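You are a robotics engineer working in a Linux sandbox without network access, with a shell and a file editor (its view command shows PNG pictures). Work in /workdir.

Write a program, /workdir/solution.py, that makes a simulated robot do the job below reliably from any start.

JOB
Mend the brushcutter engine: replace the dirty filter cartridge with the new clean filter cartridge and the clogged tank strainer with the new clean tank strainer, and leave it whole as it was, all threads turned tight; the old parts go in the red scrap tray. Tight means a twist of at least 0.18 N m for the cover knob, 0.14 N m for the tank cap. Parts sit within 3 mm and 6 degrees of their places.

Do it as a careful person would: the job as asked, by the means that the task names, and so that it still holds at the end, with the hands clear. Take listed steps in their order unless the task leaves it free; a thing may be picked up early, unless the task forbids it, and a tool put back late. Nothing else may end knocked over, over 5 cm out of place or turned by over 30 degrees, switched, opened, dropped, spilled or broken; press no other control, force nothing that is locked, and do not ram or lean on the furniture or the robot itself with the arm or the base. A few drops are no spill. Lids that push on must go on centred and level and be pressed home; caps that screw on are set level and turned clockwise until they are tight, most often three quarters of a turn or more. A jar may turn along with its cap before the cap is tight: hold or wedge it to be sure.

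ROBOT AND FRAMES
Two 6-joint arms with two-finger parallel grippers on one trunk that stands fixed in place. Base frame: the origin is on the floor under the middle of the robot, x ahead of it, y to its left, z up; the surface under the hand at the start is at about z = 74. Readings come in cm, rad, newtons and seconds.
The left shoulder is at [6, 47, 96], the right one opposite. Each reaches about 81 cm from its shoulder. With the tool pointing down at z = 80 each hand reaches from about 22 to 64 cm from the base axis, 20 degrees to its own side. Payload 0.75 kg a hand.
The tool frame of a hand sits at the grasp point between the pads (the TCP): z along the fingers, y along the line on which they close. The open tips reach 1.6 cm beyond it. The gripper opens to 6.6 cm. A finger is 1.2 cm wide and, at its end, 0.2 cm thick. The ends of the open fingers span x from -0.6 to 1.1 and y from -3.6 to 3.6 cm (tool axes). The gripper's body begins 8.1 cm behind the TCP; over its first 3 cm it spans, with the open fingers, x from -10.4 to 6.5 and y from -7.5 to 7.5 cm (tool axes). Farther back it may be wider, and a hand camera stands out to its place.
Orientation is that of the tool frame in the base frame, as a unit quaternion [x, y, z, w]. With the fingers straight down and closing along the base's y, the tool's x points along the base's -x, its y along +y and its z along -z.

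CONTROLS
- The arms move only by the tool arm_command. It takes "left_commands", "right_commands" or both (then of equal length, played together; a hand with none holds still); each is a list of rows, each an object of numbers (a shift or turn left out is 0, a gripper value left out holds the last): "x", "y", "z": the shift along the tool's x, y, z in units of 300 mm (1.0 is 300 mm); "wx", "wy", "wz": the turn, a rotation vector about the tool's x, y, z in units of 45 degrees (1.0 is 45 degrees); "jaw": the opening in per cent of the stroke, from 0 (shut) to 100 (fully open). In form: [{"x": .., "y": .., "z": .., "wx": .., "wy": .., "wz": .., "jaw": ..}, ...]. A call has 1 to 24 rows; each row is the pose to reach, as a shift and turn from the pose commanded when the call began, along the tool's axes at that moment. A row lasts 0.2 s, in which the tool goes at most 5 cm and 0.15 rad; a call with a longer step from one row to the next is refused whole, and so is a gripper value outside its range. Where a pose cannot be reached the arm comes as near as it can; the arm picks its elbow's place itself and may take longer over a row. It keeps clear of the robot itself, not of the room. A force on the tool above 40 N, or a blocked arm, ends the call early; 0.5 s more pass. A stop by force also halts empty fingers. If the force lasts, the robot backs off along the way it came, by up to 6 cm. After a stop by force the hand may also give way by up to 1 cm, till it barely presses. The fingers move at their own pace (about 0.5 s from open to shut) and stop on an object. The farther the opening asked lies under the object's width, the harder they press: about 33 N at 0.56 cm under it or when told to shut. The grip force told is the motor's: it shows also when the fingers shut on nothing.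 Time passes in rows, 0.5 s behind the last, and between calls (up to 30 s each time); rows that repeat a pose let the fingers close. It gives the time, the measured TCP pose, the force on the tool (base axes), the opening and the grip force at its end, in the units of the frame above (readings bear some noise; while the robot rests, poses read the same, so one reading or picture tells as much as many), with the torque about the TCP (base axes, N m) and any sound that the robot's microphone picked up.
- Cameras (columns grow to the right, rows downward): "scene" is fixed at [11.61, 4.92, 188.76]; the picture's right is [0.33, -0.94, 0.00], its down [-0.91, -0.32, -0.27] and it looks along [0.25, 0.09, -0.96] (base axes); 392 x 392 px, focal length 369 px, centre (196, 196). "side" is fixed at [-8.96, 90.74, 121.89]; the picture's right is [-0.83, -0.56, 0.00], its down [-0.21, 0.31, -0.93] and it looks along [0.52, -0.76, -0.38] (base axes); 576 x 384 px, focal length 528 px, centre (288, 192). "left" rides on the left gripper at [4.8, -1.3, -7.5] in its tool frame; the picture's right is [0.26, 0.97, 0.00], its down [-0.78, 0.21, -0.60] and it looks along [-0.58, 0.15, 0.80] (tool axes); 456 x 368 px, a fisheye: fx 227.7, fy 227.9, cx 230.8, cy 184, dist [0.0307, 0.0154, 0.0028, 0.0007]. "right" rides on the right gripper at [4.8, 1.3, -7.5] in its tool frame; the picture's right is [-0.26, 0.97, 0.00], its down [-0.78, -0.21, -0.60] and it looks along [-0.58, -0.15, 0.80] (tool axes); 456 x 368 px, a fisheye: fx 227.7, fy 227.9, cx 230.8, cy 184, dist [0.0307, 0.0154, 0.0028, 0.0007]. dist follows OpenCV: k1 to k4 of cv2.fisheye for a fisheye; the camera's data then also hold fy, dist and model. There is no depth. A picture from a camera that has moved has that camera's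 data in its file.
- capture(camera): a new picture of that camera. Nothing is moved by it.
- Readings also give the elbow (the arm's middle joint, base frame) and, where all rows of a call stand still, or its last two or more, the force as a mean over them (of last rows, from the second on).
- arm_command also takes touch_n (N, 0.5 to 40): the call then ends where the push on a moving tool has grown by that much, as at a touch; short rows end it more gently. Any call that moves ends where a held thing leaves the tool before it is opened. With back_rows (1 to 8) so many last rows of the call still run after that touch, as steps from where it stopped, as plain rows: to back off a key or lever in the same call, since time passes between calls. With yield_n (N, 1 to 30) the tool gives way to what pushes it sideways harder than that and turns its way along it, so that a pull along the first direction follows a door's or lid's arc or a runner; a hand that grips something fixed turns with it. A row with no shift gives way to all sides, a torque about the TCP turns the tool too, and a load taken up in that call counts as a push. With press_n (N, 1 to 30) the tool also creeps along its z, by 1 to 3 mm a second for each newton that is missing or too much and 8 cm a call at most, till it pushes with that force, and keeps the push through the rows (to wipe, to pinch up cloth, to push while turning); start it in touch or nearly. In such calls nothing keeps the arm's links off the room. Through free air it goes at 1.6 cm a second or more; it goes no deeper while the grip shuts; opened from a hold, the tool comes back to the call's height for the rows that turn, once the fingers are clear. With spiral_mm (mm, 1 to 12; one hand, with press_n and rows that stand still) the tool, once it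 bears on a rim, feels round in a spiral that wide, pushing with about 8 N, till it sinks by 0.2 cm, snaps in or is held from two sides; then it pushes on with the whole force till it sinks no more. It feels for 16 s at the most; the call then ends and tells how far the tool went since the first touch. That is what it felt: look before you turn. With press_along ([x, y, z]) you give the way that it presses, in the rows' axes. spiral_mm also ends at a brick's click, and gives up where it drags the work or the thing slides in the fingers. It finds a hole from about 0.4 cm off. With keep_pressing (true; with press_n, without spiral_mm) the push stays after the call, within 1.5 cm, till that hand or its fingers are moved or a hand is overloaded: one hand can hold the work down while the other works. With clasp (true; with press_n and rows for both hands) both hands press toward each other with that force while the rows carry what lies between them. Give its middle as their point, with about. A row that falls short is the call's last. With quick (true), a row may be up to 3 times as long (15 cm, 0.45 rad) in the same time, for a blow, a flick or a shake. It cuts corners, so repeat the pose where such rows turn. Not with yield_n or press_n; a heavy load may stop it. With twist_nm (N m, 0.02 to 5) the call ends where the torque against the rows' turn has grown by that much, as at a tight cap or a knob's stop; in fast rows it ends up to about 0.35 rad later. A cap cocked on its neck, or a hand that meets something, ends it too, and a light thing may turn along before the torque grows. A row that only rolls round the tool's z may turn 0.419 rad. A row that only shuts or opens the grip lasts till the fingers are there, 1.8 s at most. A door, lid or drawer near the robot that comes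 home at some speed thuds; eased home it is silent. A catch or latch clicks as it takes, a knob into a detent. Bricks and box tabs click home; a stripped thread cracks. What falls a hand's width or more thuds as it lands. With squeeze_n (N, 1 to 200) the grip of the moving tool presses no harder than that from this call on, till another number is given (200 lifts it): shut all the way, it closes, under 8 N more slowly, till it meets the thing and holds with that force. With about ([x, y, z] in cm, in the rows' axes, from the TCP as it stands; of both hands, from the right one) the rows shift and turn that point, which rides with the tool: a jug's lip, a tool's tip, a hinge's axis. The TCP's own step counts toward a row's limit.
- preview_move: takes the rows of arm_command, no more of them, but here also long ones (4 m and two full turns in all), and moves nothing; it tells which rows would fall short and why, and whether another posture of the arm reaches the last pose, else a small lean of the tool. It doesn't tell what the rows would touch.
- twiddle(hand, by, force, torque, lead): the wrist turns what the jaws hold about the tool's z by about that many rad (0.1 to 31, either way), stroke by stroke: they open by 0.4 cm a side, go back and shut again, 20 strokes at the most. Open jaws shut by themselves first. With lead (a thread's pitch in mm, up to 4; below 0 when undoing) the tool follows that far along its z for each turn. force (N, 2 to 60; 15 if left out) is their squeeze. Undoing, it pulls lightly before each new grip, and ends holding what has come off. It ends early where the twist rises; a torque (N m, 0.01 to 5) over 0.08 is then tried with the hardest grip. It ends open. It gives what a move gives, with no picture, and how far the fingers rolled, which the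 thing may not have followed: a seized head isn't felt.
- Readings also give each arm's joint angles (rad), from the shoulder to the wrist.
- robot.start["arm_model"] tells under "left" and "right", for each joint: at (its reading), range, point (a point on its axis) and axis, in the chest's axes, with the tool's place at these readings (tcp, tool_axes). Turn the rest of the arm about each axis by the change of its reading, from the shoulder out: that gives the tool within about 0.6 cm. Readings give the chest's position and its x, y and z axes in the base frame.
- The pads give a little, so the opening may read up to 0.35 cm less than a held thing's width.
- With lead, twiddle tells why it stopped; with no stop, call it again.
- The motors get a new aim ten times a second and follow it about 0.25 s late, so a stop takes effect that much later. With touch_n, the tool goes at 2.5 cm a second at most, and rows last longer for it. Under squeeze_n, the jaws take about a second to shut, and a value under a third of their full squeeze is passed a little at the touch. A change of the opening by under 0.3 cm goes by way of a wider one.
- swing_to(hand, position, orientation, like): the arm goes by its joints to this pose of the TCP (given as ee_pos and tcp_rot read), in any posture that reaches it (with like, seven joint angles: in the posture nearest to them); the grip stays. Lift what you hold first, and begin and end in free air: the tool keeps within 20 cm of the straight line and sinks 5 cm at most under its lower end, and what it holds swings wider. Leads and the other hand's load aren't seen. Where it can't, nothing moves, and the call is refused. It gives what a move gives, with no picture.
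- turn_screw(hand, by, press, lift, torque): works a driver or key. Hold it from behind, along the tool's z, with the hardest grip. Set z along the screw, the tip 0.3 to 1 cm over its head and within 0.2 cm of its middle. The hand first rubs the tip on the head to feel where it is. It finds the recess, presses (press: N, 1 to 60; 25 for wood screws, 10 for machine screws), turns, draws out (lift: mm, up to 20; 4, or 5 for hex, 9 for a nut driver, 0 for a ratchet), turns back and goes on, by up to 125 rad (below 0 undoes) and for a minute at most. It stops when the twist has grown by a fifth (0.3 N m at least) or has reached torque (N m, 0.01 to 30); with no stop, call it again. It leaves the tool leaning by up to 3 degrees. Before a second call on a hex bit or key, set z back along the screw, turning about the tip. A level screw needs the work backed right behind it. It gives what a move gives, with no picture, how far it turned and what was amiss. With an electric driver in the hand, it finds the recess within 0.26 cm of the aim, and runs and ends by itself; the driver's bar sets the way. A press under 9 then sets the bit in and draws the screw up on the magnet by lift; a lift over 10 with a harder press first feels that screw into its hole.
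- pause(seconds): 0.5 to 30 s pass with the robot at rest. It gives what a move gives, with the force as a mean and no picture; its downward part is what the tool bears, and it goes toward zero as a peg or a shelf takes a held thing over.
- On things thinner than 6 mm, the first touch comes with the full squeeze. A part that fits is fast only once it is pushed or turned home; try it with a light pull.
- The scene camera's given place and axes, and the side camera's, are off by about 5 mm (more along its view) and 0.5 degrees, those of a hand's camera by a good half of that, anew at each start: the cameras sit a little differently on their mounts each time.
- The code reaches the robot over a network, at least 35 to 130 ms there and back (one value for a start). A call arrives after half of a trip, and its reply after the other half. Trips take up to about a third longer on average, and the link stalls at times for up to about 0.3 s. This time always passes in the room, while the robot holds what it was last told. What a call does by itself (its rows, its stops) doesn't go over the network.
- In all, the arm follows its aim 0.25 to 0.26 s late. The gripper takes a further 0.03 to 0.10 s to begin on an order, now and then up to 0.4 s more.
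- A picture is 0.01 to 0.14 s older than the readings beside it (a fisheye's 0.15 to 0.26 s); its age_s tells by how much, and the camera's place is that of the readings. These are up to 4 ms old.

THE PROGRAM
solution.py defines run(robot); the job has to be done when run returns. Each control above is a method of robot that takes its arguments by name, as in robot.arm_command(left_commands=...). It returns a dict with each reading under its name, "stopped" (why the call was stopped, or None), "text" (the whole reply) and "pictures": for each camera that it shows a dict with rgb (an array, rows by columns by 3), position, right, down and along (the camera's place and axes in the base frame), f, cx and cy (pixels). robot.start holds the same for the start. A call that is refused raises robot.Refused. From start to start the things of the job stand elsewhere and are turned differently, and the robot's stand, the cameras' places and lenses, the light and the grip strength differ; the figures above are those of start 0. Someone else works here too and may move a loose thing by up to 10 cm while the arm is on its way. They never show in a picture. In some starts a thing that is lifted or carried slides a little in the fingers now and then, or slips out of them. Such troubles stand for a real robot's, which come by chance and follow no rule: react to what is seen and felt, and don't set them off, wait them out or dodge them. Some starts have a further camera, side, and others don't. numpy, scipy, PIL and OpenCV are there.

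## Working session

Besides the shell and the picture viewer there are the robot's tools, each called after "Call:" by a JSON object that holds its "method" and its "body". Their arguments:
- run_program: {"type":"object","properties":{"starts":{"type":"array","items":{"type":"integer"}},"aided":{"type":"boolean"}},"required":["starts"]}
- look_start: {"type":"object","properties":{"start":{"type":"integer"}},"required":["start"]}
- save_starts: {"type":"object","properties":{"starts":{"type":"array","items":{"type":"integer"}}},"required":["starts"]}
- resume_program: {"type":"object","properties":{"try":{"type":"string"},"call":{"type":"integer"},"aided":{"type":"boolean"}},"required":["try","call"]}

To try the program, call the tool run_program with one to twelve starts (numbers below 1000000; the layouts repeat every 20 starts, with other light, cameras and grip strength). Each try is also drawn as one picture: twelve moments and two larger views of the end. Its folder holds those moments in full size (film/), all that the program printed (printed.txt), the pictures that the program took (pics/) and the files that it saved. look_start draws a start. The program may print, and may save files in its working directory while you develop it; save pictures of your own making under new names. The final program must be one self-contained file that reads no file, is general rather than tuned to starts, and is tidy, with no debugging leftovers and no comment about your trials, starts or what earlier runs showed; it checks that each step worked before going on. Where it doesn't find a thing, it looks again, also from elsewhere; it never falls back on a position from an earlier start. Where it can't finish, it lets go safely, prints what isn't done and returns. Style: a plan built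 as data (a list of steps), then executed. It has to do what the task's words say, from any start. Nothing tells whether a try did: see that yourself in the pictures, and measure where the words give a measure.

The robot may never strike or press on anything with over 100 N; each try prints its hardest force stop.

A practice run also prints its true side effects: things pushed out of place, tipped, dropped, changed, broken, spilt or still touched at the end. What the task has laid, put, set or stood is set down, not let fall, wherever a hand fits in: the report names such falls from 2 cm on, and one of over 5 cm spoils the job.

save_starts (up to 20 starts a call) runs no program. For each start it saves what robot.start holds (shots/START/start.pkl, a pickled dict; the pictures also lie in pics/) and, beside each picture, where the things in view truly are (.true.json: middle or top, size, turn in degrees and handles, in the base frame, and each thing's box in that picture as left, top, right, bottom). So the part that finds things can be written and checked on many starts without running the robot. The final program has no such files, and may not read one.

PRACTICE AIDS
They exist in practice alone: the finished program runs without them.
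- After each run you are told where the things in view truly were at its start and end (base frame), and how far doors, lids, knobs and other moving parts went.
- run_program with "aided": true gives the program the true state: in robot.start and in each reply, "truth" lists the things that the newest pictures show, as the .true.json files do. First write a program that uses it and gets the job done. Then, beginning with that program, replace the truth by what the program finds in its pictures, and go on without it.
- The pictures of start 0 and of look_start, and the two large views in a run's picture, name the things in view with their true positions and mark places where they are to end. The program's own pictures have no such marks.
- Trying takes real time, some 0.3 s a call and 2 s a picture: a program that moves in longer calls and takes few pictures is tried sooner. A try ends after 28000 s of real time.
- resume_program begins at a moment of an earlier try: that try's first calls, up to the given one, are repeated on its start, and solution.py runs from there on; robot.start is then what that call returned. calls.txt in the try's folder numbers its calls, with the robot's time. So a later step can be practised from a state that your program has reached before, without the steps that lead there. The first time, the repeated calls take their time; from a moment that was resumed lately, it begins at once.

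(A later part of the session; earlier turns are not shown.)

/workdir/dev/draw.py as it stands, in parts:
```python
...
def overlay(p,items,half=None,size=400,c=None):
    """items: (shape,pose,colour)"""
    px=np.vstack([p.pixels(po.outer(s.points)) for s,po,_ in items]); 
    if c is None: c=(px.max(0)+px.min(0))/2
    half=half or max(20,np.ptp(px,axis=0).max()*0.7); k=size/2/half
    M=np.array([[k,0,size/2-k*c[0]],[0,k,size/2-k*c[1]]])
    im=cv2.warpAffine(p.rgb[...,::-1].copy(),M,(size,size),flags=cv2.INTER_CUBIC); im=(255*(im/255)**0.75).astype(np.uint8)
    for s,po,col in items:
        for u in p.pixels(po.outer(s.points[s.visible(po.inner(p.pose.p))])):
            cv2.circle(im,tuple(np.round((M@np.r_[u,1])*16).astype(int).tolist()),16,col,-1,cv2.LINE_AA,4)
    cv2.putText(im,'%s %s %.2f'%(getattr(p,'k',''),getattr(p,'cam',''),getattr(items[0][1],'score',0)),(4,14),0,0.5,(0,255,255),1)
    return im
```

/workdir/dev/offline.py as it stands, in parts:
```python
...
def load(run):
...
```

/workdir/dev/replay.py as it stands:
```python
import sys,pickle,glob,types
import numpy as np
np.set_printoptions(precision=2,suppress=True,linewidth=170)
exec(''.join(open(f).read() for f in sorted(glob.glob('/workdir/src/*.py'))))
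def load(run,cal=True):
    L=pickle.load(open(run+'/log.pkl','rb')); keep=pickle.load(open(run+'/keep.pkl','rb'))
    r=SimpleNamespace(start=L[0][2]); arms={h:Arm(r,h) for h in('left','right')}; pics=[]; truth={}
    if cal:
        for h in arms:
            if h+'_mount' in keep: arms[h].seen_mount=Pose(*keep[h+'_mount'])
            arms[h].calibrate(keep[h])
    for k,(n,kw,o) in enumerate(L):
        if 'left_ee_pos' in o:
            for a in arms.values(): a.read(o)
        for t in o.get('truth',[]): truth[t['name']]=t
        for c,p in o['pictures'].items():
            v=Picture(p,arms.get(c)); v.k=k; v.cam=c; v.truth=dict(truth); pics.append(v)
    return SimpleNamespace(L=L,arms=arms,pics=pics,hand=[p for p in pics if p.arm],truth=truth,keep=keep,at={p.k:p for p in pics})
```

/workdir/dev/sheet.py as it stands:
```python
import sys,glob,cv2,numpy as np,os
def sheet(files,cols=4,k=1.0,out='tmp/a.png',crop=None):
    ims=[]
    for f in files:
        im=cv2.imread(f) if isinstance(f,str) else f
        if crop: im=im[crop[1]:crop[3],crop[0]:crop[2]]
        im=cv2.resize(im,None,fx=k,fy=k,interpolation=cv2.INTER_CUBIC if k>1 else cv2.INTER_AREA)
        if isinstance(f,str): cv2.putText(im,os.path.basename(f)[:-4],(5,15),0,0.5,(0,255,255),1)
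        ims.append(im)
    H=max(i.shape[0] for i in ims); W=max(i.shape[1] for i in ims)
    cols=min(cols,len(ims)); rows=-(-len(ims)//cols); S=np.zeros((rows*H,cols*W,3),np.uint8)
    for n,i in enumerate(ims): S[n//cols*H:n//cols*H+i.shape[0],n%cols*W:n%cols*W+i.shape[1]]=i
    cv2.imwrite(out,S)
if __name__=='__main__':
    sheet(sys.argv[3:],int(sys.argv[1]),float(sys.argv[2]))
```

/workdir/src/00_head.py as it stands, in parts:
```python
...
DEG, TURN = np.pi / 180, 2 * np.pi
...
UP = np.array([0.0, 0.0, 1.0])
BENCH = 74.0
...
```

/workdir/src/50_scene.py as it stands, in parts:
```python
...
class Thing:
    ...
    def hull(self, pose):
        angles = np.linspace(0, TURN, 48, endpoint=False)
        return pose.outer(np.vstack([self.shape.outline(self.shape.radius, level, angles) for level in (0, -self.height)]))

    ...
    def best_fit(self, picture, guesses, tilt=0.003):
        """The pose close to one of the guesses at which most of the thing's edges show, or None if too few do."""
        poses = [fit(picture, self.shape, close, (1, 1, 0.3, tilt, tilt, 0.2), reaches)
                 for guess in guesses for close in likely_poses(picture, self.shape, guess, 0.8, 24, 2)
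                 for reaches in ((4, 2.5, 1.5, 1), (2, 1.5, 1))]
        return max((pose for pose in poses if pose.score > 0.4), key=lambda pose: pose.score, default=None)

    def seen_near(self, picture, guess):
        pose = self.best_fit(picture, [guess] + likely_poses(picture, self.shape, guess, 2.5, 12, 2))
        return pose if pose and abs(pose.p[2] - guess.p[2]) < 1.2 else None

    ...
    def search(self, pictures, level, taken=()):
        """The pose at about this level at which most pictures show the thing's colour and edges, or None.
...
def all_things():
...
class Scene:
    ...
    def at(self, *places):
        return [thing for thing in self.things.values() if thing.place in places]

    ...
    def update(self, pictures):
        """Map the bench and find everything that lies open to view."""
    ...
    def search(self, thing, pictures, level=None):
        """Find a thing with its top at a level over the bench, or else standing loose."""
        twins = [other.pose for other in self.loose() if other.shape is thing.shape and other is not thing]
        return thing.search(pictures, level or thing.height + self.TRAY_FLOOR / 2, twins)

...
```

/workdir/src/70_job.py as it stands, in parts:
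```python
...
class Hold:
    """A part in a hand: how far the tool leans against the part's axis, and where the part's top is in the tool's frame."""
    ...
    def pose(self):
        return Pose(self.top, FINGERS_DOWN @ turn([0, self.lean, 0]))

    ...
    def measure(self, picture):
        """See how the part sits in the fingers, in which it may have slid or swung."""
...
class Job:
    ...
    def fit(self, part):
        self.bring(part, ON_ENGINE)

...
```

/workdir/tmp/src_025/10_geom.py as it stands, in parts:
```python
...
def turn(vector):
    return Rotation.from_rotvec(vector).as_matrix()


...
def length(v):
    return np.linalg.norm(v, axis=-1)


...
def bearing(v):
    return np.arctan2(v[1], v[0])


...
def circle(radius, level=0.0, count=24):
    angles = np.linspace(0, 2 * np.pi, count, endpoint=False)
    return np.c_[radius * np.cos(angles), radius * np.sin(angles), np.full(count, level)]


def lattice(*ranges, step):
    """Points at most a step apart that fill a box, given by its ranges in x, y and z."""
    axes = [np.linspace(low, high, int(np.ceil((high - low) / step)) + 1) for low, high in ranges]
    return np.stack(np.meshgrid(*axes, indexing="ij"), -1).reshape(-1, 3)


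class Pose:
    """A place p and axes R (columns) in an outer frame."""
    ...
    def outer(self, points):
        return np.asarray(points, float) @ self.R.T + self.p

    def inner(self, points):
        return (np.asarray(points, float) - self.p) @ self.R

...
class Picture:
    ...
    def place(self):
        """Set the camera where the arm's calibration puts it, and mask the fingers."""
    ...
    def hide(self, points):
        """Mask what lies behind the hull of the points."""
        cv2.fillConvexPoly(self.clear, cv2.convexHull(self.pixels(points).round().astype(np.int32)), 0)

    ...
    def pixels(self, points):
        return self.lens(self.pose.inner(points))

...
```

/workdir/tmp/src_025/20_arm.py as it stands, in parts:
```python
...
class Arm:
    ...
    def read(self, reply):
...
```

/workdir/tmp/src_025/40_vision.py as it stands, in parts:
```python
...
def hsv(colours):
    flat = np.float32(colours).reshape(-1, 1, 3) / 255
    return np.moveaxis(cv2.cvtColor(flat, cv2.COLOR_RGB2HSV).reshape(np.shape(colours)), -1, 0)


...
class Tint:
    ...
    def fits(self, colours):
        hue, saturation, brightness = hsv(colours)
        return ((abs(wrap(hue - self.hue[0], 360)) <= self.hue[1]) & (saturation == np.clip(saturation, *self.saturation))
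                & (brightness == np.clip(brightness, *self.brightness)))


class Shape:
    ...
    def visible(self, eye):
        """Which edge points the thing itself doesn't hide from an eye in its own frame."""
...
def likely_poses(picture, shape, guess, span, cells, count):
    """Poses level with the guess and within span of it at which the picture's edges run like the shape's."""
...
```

```bash
cd /workdir && cat > tmp/t.py <<'E'
exec(open('/workdir/dev/offline.py').read())
from sheet import sheet
def draw(pic,thing,poses,k=2):
    im=cv2.resize(pic.rgb[...,::-1].copy(),None,fx=k,fy=k,interpolation=cv2.INTER_CUBIC)
    m=cv2.resize(pic.clear,None,fx=k,fy=k)<.5; im[m]=im[m]//2
    for po,c in zip(poses,[(0,255,0),(255,255,0),(0,255,255),(255,0,255)]):
        v=thing.shape.visible(po.inner(pic.pose.p))
        for u in pic.pixels(po.outer(thing.shape.points[v])): cv2.circle(im,tuple(int(x) for x in np.clip((u+.5)*k,-99,9999)),1,c,-1)
    return im
ims=[]
job,P=load('026_start242'); S=job.scene; S.update(list(P.values())[:18]); t=S.tray; print(t.pose.p,bearing(t.pose.R[:,0])/DEG)
p=P[770]; p.opening=3.36; p.place(); part=S.things['clogged strainer']; p.arm.opening=3.36
h=Hold(p.arm,part,.2,np.array([.5,0,.7])); h.measure(p); print(h.top,h.lean); p.hide(part.hull(p.tool*h.pose))
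G=[t.pose]+likely_poses(p,t.shape,t.pose,2.5,12,2); F=[t.best_fit(p,[g]) for g in G]
for g,f in zip(G,F): print(g.p,f and (f.p,f.score))
ims.append(draw(p,t,[f for f in F if f]))
job,P=load('026_start246'); S=job.scene; t=S.things['tank cap']; t.pose=Pose([45.8,17.9,86.4])
for k in(944,947):
    p=P[k]; f=t.seen_near(p,t.pose); print(k,f and (f.p,f.score)); t.pose=f or t.pose
    F=[fit(p,t.shape,c,(1,1,.3,.003,.003,.2),r) for c in likely_poses(p,t.shape,t.pose,.8,24,2) for r in((4,2.5,1.5,1),(2,1.5,1))]
    print([(f.p,round(f.score,2)) for f in F])
ims.append(draw(p,t,F[:1]))
sheet(ims,2,0.8)
E
python tmp/t.py
python - <<'E'
import re,glob,numpy as np,collections
S=collections.defaultdict(list)
for f in glob.glob('/workdir/runs/02[015]_*/dev.txt'):
    for l in open(f):
        if m:=re.search(r'saw (\w+ \w+) \[(.*?)\] err \[(.*?)\] score (\S+)',l): S[m[1]].append((float(m[4]),np.hypot(*np.array(m[3].split(),float)[:2])))
for k,v in S.items():
    v=np.array(v); print('%-17s'%k,len(v),np.percentile(v[:,0],[0,1,5,25,50]).round(2),'err',np.sort(v[:,1])[-5:].round(2))
E
```

```text
[ 49.82 -22.8   76.23] -64.54757288455617
[0.43 0.05 0.72] 0.17520219687651117
[ 49.82 -22.8   76.23] (array([ 50.32, -22.92,  76.83]), np.float64(0.4857142857142857))
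[ 47.98 -23.99  76.23] (array([ 47.1 , -24.46,  76.83]), np.float64(0.45714285714285713))
[ 51.9  -22.03  76.23] (array([ 52.44, -21.91,  76.84]), np.float64(0.4928571428571429))
944 (array([45.36, 18.17, 86.76]), np.float64(0.49700598802395207))
[(array([45.36, 18.17, 86.77]), np.float64(0.48)), (array([45.36, 18.17, 86.77]), np.float64(0.5)), (array([45.01, 18.2 , 87.27]), np.float64(0.28)), (array([44.74, 18.02, 87.08]), np.float64(0.22))]
947 None
[(array([45.45, 17.97, 86.86]), np.float64(0.33)), (array([45.44, 17.97, 86.85]), np.float64(0.33))]
cover knob        217 [0.47 0.6  0.66 0.73 0.79] err [0.94 1.01 1.02 1.02 1.07]
filter cover      181 [0.7  0.72 0.75 0.81 0.84] err [0.95 0.96 1.01 1.15 1.15]
dirty cartridge   72 [0.68 0.69 0.72 0.79 0.88] err [0.82 0.82 0.83 1.01 1.11]
scrap tray        71 [0.49 0.5  0.54 0.64 0.82] err [1.09 1.62 2.14 2.54 2.61]
clean cartridge   135 [0.79 0.8  0.81 0.85 0.89] err [0.84 0.85 0.87 1.02 1.1 ]
air box           38 [0.46 0.47 0.5  0.57 0.66] err [0.73 0.77 0.82 0.83 1.  ]
tank cap          207 [0.62 0.66 0.7  0.74 0.77] err [1.12 1.12 1.13 1.17 1.19]
clogged strainer  140 [0.63 0.64 0.68 0.78 0.83] err [0.88 0.94 0.95 1.12 1.19]
clean strainer    105 [0.57 0.58 0.65 0.83 0.87] err [0.9  0.91 0.94 0.99 1.01]
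tank neck         35 [0.84 0.84 0.85 0.95 0.98] err [0.8  0.83 0.85 0.88 0.89]
```

View /workdir/tmp/a.png

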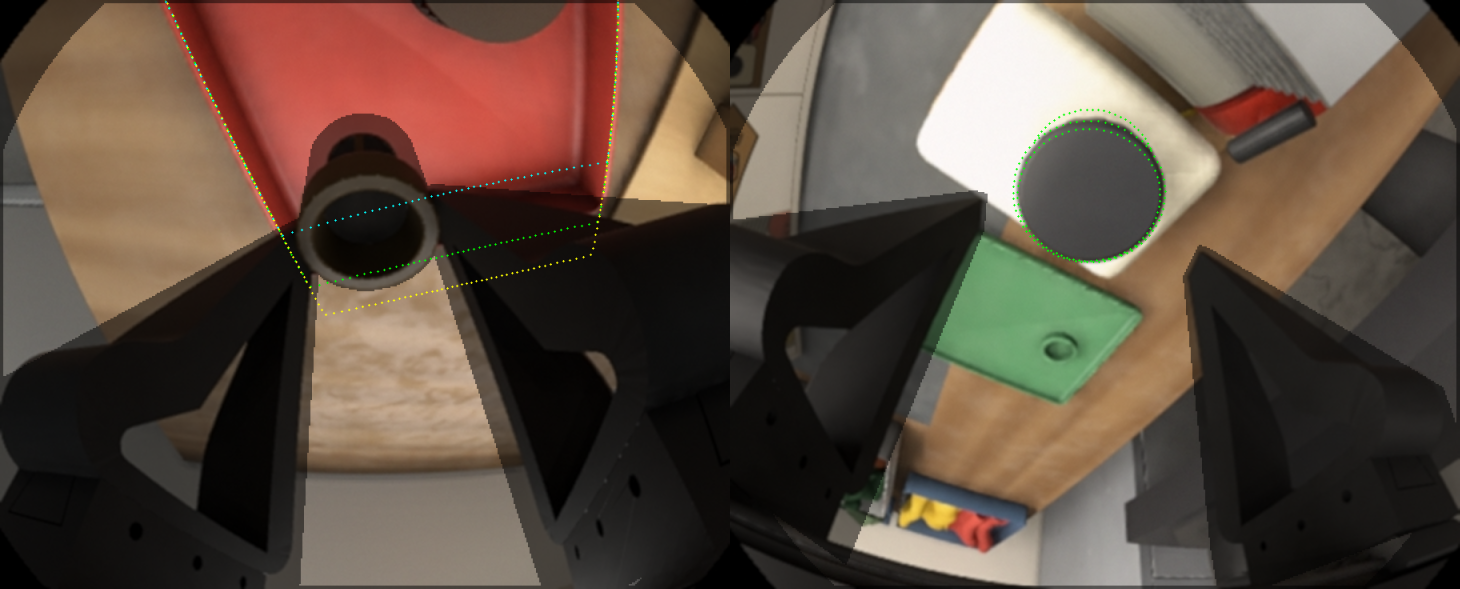

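```bash
cd /workdir && cat > tmp/t2.py <<'E'
src=open('/workdir/tmp/t.py').read(); exec(src[:src.index('ims=[]')])
job,P=load('026_start246'); S=job.scene; t=S.things['tank cap']; ims=[]
ks=[k for k in P if k>=915]; print(ks)
for k in [944,947]+ks[-9:]:
    p=P[k]
    if p.arm.side!='left': continue
    t.pose=Pose([45.4,18.1,86.4]); f=t.seen_near(p,t.pose)
    g=t.best_fit(p,[Pose(t.pose.p,turn(v)) for v in lattice((-.15,.15),(-.15,.15),(0,0),step=.15)],tilt=.1)
    print(k,f and (f.p,round(f.score,2)),g and (g.p,round(g.score,2),g.tipping/DEG))
    ims.append(draw(p,t,[g] if g else []))
n=S.things['tank neck']
for k in ks[:3]:
    f=n.seen_near(P[k],Pose([45.4,18.1,83.7])); print(k,f and (f.p,f.score))
    p=P[k]; p.arm.opening=p.opening=5.02; p.place(); h=Hold(p.arm,t,0,np.array([.5,0,-.2])); h.measure(p); print(h.top,h.lean/DEG,(p.tool*h.pose).p,(p.tool*h.pose).tipping/DEG)
    g=t.best_fit(p,[p.tool*h.pose],tilt=.1); print('   ',g and (g.p,g.score,g.tipping/DEG))
    ims.append(draw(p,t,[g] if g else []))
sheet(ims,4,0.4)
E
python tmp/t2.py; sed -n 922,948p runs/026_start246/calls.txt | tr '\n' ';'
```

```text
[917, 921, 925, 944, 947, 955, 960, 963, 967, 972, 975, 978, 984, 990, 994, 997, 1003, 1008, 1012, 1015, 1018, 1022, 1025, 1028, 1033, 1036, 1039, 1052, 1062, 1069, 1092]
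944 (array([45.36, 18.17, 86.77]), np.float64(0.51)) (array([45.52, 17.93, 86.54]), np.float64(0.8), array([ 6.22,  2.8 , -0.  ]))
947 None (array([45.39, 17.96, 86.43]), np.float64(0.73), array([ 7.15,  2.61, -0.  ]))
1039 None (array([45.35, 17.96, 86.41]), np.float64(0.73), array([ 6.65,  1.48, -0.  ]))
1052 (array([45.12, 18.5 , 86.09]), np.float64(0.71)) (array([45.12, 18.5 , 86.1 ]), np.float64(0.72), array([-0.35, -0.27,  0.  ]))
1062 (array([45.29, 18.15, 86.14]), np.float64(0.5)) (array([45.13, 18.5 , 85.78]), np.float64(0.73), array([-0.43, -0.15,  0.  ]))
1069 (array([45.2 , 18.55, 85.6 ]), np.float64(0.72)) (array([45.2 , 18.56, 85.6 ]), np.float64(0.73), array([-0.66, -0.08,  0.  ]))
1092 (array([45.23, 18.53, 85.55]), np.float64(0.76)) (array([45.23, 18.54, 85.56]), np.float64(0.77), array([-0.52,  0.08,  0.  ]))
917 None
[ 0.65  0.05 -0.23] 0.8357103035822739 [38.89 61.01 79.07] [-0.52  1.02  0.  ]
    (array([38.89, 61.01, 79.07]), np.float64(0.7327586206896551), array([-0.77,  0.93,  0.  ]))
921 None
[ 0.88  0.06 -0.13] -0.022390030374637045 [50.28 20.88 89.96] [-0.12 -0.04  0.  ]
    (array([50.28, 20.88, 89.96]), np.float64(0.7520661157024794), array([-0.33,  0.08,  0.  ]))
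925 None
[ 0.88  0.05 -0.15] -0.007589491823645855 [45.09 18.54 89.04] [ 0.23  0.34 -0.  ]
    (array([45.09, 18.54, 89.05]), np.float64(0.8032786885245902), array([ 0.07,  0.44, -0.  ]))
922 1680.3 s arm_command;923 1681.5 s pause;924 1682.8 s pause;925 1684.0 s pause;926 1685.3 s pause;927 1685.4 s capture;928 1687.5 s arm_command;929 1688.8 s pause;930 1690.0 s pause;931 1690.1 s capture;932 1692.0 s arm_command;933 1693.2 s pause;934 1693.6 s capture;935 1695.4 s arm_command;936 1696.7 s pause;937 1697.9 s pause;938 1699.2 s pause;939 1700.4 s pause;940 1700.6 s capture;941 1702.7 s arm_command;942 1703.9 s pause;943 1705.2 s pause;944 1706.4 s pause;945 1706.5 s capture;946 1709.1 s arm_command;947 1710.3 s pause;948 1710.5 s capture;
```

View /workdir/tmp/a.png

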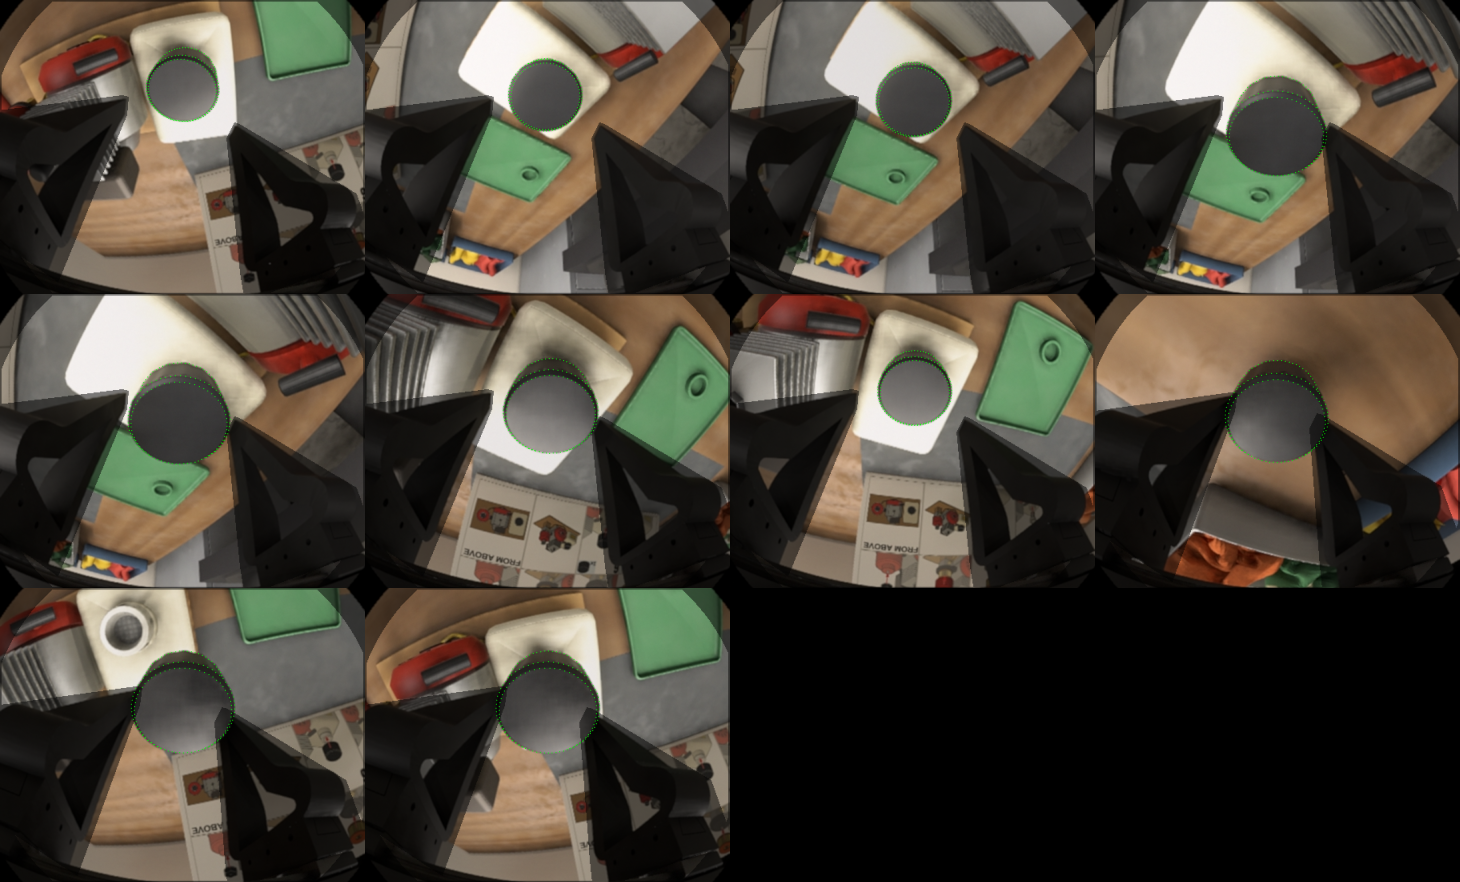

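```bash
cd /workdir && cat > dev/groups.py <<'E'
import sys,re,os; sys.path.insert(0,'/workdir/dev')
from replay import *
from multiprocessing import Pool
cv2.setNumThreads(1)
TN={'cover knob':'cover knob','tank cap':'tank cap','clean cartridge':'clean filter cartridge','dirty cartridge':'dirty filter cartridge','clean strainer':'clean tank strainer','clogged strainer':'clogged tank strainer','scrap tray':'red scrap tray','filter cover':'filter cover'}
def dets(self,pictures,level):
    out=[]
    for picture in pictures:
        def likely(pose):
            colours, seen = picture.colours(pose.outer(self.shape.face))
            return (seen.any() and self.tint.fits(colours[seen]).mean() > self.tint.share)
        rough = likely_poses(picture, self.shape, Pose([*picture.tool.p[:2], BENCH + level]), 28, 12, 30)
        for r in islice(filter(likely, rough), 3):
            p=self.best_fit(picture,[r])
            if p and likely(p) and abs(p.p[2]-BENCH-level)<0.6+0.1*self.shape.radius: out.append((picture.k,p.p,p.score))
    return out
def work(run):
    f='/workdir/tmp/groups/%s.pkl'%os.path.basename(run)
    if os.path.exists(f): return
    ends=sorted({int(m[1]) for l in open(run+'/dev.txt') if (m:=re.match(r'\[(\d+) .*   at cover knob',l))})
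    if len(ends)<2 and '025' not in run: return
    r=load(run); out=[]
    for n,e in enumerate(ends):
        pics=[p for p in r.hand if 0<p.k<=e]
        seq=pics[-18:]
        if n:
            pics=pics[-24:]; seq=[]
            for p in pics[::-1]:
                if seq and (seq[-1].k-p.k>9 or p.tool.p[2]<94 or (seq[-1].cam=='left' and p.cam=='right')): break
                seq.append(p)
        for t in all_things():
            if t.name not in TN: continue
            tr=seq[0].truth.get(TN[t.name]) if n else seq[-1].truth.get(TN[t.name]); top=np.r_[tr['centre'][:2],tr['foot_top_z'][1]] if tr else np.zeros(3)
            out.append(dict(run=run,n=n,name=t.name,level='bench',top=top,count=len(seq),dets=dets(t,seq,t.height+.2)))
            if n==0 and t.thread: out.append(dict(run=run,n=n,name=t.name,level='seat',top=top,count=len(seq),dets=dets(t,seq,t.level)))
    pickle.dump(out,open(f,'wb')); print(run,ends,flush=True)
if __name__=='__main__':
    os.makedirs('/workdir/tmp/groups',exist_ok=True)
    runs=[os.path.dirname(f) for f in sorted(glob.glob('/workdir/runs/0*/dev.txt')) if re.search('/0(14|20|21|25)_',f)]
    Pool(2).map(work,runs[::-1],1)
E
OMP_NUM_THREADS=1 OPENBLAS_NUM_THREADS=1 timeout 570 python dev/groups.py 2>&1 | tail -40
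```

```text
/workdir/runs/025_start239 [69]
/workdir/runs/025_start238 [63]
/workdir/runs/025_start232 [66]
/workdir/runs/025_start234 [70, 519]
/workdir/runs/025_start230 [67]
/workdir/runs/025_start229 [73]
/workdir/runs/025_start228 [68]
/workdir/runs/025_start227 [72]
/workdir/runs/025_start225 [69]
/workdir/runs/025_start224 [71]
/workdir/runs/025_start221 [71]
/workdir/runs/025_start220 [65]
/workdir/runs/021_start216 [70, 426]
/workdir/runs/021_start213 [69, 444]
/workdir/runs/021_start203 [67, 410]
```

```bash
cd /workdir && OMP_NUM_THREADS=1 OPENBLAS_NUM_THREADS=1 python dev/groups.py 2>&1 | tail -40
```

```text
/workdir/runs/021_start200 [65, 485, 570, 660, 748, 829, 917, 1005]
/workdir/runs/021_start201 [69, 883, 1007, 1099, 1182, 1267, 1353, 1437]
/workdir/runs/020_start198 [71, 312]
/workdir/runs/020_start196 [69, 233]
/workdir/runs/020_start188 [65, 566]
/workdir/runs/020_start190 [61, 335, 901]
/workdir/runs/020_start185 [75, 608]
/workdir/runs/014_start176 [67, 363]
```

```bash
cd /workdir && cat > tmp/t3.py <<'E'
import pickle,glob,numpy as np,collections
np.set_printoptions(precision=2,suppress=True,linewidth=190)
O=sum((pickle.load(open(f,'rb')) for f in sorted(glob.glob('tmp/groups/*.pkl'))),[])
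T=collections.defaultdict(list);F=collections.defaultdict(list)
for o in O:
    best={}
    for k,p,s in o['dets']:
        if s>best.get(k,(0,0))[1]: best[k]=(p,s)
    D=list(best.values()); near=1.4 if 'tray' in o['name'] else .8
    tr=sorted([s for p,s in D if np.linalg.norm(p-o['top'])<1.9],reverse=True)
    fa=[(p,s) for p,s in D if np.linalg.norm(p-o['top'])>=1.9]
    g=max(([s for q,s in fa if np.linalg.norm(q-p)<near]+[p] for p,_ in fa),key=lambda g:sum(g[:-1]),default=[0])
    tag=o['run'][-3:]+'.%d'%o['n']
    if o['level']=='seat' or 74<o['top'][2]<80.6: T[o['name'],o['level']].append((tr,tag))
    if len(g)>2: F[o['name'],o['level']].append((sorted(g[:-1],reverse=True),tag,g[-1][:2].round()))
for key in sorted(set(T)|set(F)):
    print(key,len(T[key]),'false groups',len(F[key]))
    for tr,tag in sorted(T[key],key=lambda t:sum(t[0][:2]))[:4]: print('    true ',tag,np.array(tr[:8]),len(tr))
    for tr,tag,p in sorted(F[key],key=lambda t:-sum(t[0][:2]))[:4]: print('    FALSE',tag,np.array(tr[:8]),len(tr),p)
E
python tmp/t3.py
```

```text
('clean cartridge', 'bench') 28 false groups 0
    true  225.0 [0.84 0.77 0.76 0.75 0.7  0.69 0.55] 7
    true  185.0 [0.87 0.81 0.8  0.79 0.79 0.78 0.68] 7
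    true  213.0 [0.87 0.86 0.85 0.84 0.83 0.82 0.81 0.78] 8
    true  230.0 [0.88 0.85 0.83 0.81 0.77 0.73] 6
('clean strainer', 'bench') 41 false groups 0
    true  234.0 [0.63 0.62 0.55 0.45] 4
    true  234.1 [0.7  0.59 0.54 0.48 0.41] 5
    true  185.0 [0.69 0.65 0.64 0.64 0.55 0.45] 6
    true  185.1 [0.73 0.68 0.64 0.63 0.63 0.61 0.41] 7
('clogged strainer', 'bench') 8 false groups 0
    true  201.6 [0.9] 1
    true  201.1 [0.92] 1
    true  190.2 [0.87 0.86 0.83 0.82 0.81 0.8  0.78 0.78] 12
    true  201.3 [0.89 0.86 0.73] 3
('cover knob', 'bench') 17 false groups 31
    true  200.5 [0.65 0.64 0.62] 3
    true  200.6 [0.73 0.62 0.58 0.55] 4
    true  200.2 [0.7  0.67 0.61] 3
    true  200.7 [0.73 0.66 0.58] 3
    FALSE 201.4 [0.63 0.57 0.53 0.51 0.45 0.43] 6 [38. 34.]
    FALSE 221.0 [0.61 0.52 0.48] 3 [38. 34.]
    FALSE 238.0 [0.57 0.56 0.48] 3 [34. 35.]
    FALSE 190.0 [0.54 0.51 0.47] 3 [37. 33.]
('cover knob', 'seat') 23 false groups 0
    true  227.0 [0.59 0.57 0.55] 3
    true  185.0 [0.63 0.6  0.56] 3
    true  216.0 [0.63 0.61 0.59 0.58] 4
    true  234.0 [0.65 0.65 0.63 0.54] 4
('dirty cartridge', 'bench') 22 false groups 0
    true  188.1 [0.93 0.92 0.92 0.9  0.89 0.89] 6
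    true  200.4 [0.94 0.92 0.72] 3
    true  203.1 [0.97 0.89 0.79] 3
    true  200.3 [0.94 0.92] 2
('filter cover', 'bench') 5 false groups 0
    true  213.1 [0.81] 1
    true  234.1 [0.86 0.84 0.84 0.83] 4
    true  188.1 [0.88 0.83 0.81 0.78 0.75] 5
    true  203.1 [0.88 0.83 0.78 0.7 ] 4
('scrap tray', 'bench') 48 false groups 3
    true  216.0 [0.71 0.7  0.69] 3
    true  190.0 [0.75 0.75 0.73 0.72 0.58] 5
    true  203.1 [0.78 0.74 0.73 0.72] 4
    true  230.0 [0.79 0.76 0.74 0.69 0.53] 5
    FALSE 203.0 [0.85 0.67 0.51] 3 [ 48. -21.]
    FALSE 216.1 [0.64 0.43] 2 [ 46. -26.]
    FALSE 198.1 [0.57 0.41] 2 [ 45. -22.]
('tank cap', 'bench') 2 false groups 2
    true  201.1 [0.9  0.8  0.78 0.75 0.72 0.69 0.67] 7
    true  190.2 [0.86 0.83 0.81 0.8  0.79 0.72] 6
    FALSE 188.1 [0.58 0.57 0.57 0.53 0.47] 5 [ 60. -16.]
    FALSE 201.7 [0.54 0.47] 2 [ 46. -22.]
('tank cap', 'seat') 23 false groups 0
    true  234.0 [0.73 0.66 0.63 0.63 0.59 0.5 ] 6
    true  225.0 [0.76 0.71 0.69 0.69 0.61] 5
    true  185.0 [0.75 0.75 0.71 0.68 0.59] 5
    true  216.0 [0.83 0.71 0.7  0.63 0.6 ] 5
```

```bash
cd /workdir && cat > tmp/t4.py <<'E'
import sys,os; sys.path.insert(0,'/workdir/dev')
from replay import *
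from sheet import sheet
TH={t.name:t for t in all_things()}; rows=[]
for f in sorted(glob.glob('tmp/groups/*.pkl')):
    O=pickle.load(open(f,'rb')); r=load(O[0]['run'])
    for o in O:
        t=TH[o['name']]
        if not t.thread: continue
        for k,p,s in o['dets']:
            pic=r.at[k]; po=Pose(p); c,seen=pic.colours(po.outer(t.shape.face))
            u=pic.pixels(p-UP*t.height/2); crop=cv2.getRectSubPix(pic.rgb[...,::-1].copy(),(64,64),tuple(map(float,u)))
            rows.append(dict(name=t.name,level=o['level'],true=length(p-o['top'])<1.9,score=s,c=c[seen],tag=o['run'][-3:]+'.%d'%o['n'],k=k,p=p,crop=crop))
pickle.dump(rows,open('tmp/rows.pkl','wb'))
E
python tmp/t4.py; cat > tmp/t5.py <<'E'
import sys,os; sys.path.insert(0,'/workdir/dev')
from replay import *
from sheet import sheet
rows=pickle.load(open('tmp/rows.pkl','rb'))
for key in sorted({(r['name'],r['level'],r['true']) for r in rows}):
    G=[r for r in rows if (r['name'],r['level'],r['true'])==key]; H=np.array([hsv(np.median(r['c'],0)) for r in G])
    print(key,len(G),'sat',np.percentile(H[:,1],[0,5,25,50,75,95,99,100]),'val',np.percentile(H[:,2],[0,5,25,50,75,95,100]))
ims=[];seen=set()
for r in sorted(rows,key=lambda r:-r['score']):
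    key=(r['name'],r['tag'][:3],tuple((r['p'][:2]/3).round()))
    if r['true'] or key in seen: continue
    seen.add(key); im=cv2.resize(r['crop'],None,fx=2,fy=2,interpolation=cv2.INTER_CUBIC); h=hsv(np.median(r['c'],0))
    cv2.putText(im,'%s %s %.2f'%(r['name'][-4:],r['tag'][:3],r['score']),(2,12),0,.42,(0,255,255),1); cv2.putText(im,'%d %.2f %.2f'%tuple(h),(2,124),0,.42,(0,255,255),1); ims.append(im)
sheet(ims[:50],10,1)
E
python tmp/t5.py
```

```text
('cover knob', 'bench', np.False_) 435 sat [0.   0.02 0.07 0.18 0.24 0.28 0.3  0.35] val [0.05 0.09 0.46 0.51 0.58 0.93 1.  ]
('cover knob', 'bench', np.True_) 126 sat [0.   0.01 0.02 0.03 0.06 0.1  0.11 0.12] val [0.23 0.24 0.27 0.3  0.38 0.65 0.75]
('cover knob', 'seat', np.False_) 23 sat [0.01 0.02 0.05 0.11 0.26 0.41 0.43 0.43] val [0.12 0.15 0.19 0.26 0.64 0.87 1.  ]
('cover knob', 'seat', np.True_) 151 sat [0.   0.01 0.01 0.03 0.05 0.1  0.2  0.29] val [0.17 0.27 0.32 0.51 0.67 0.85 0.87]
('tank cap', 'bench', np.False_) 54 sat [0.   0.01 0.05 0.14 0.22 0.32 0.42 0.45] val [0.12 0.13 0.29 0.46 0.68 1.   1.  ]
('tank cap', 'bench', np.True_) 19 sat [0.01 0.01 0.02 0.03 0.03 0.03 0.03 0.03] val [0.26 0.26 0.27 0.34 0.42 0.51 0.51]
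('tank cap', 'seat', np.False_) 6 sat [0.   0.01 0.05 0.11 0.17 0.23 0.24 0.24] val [0.24 0.27 0.34 0.36 0.52 0.68 0.72]
('tank cap', 'seat', np.True_) 154 sat [0.   0.01 0.02 0.04 0.06 0.11 0.13 0.15] val [0.28 0.33 0.39 0.47 0.57 0.65 0.85]
```

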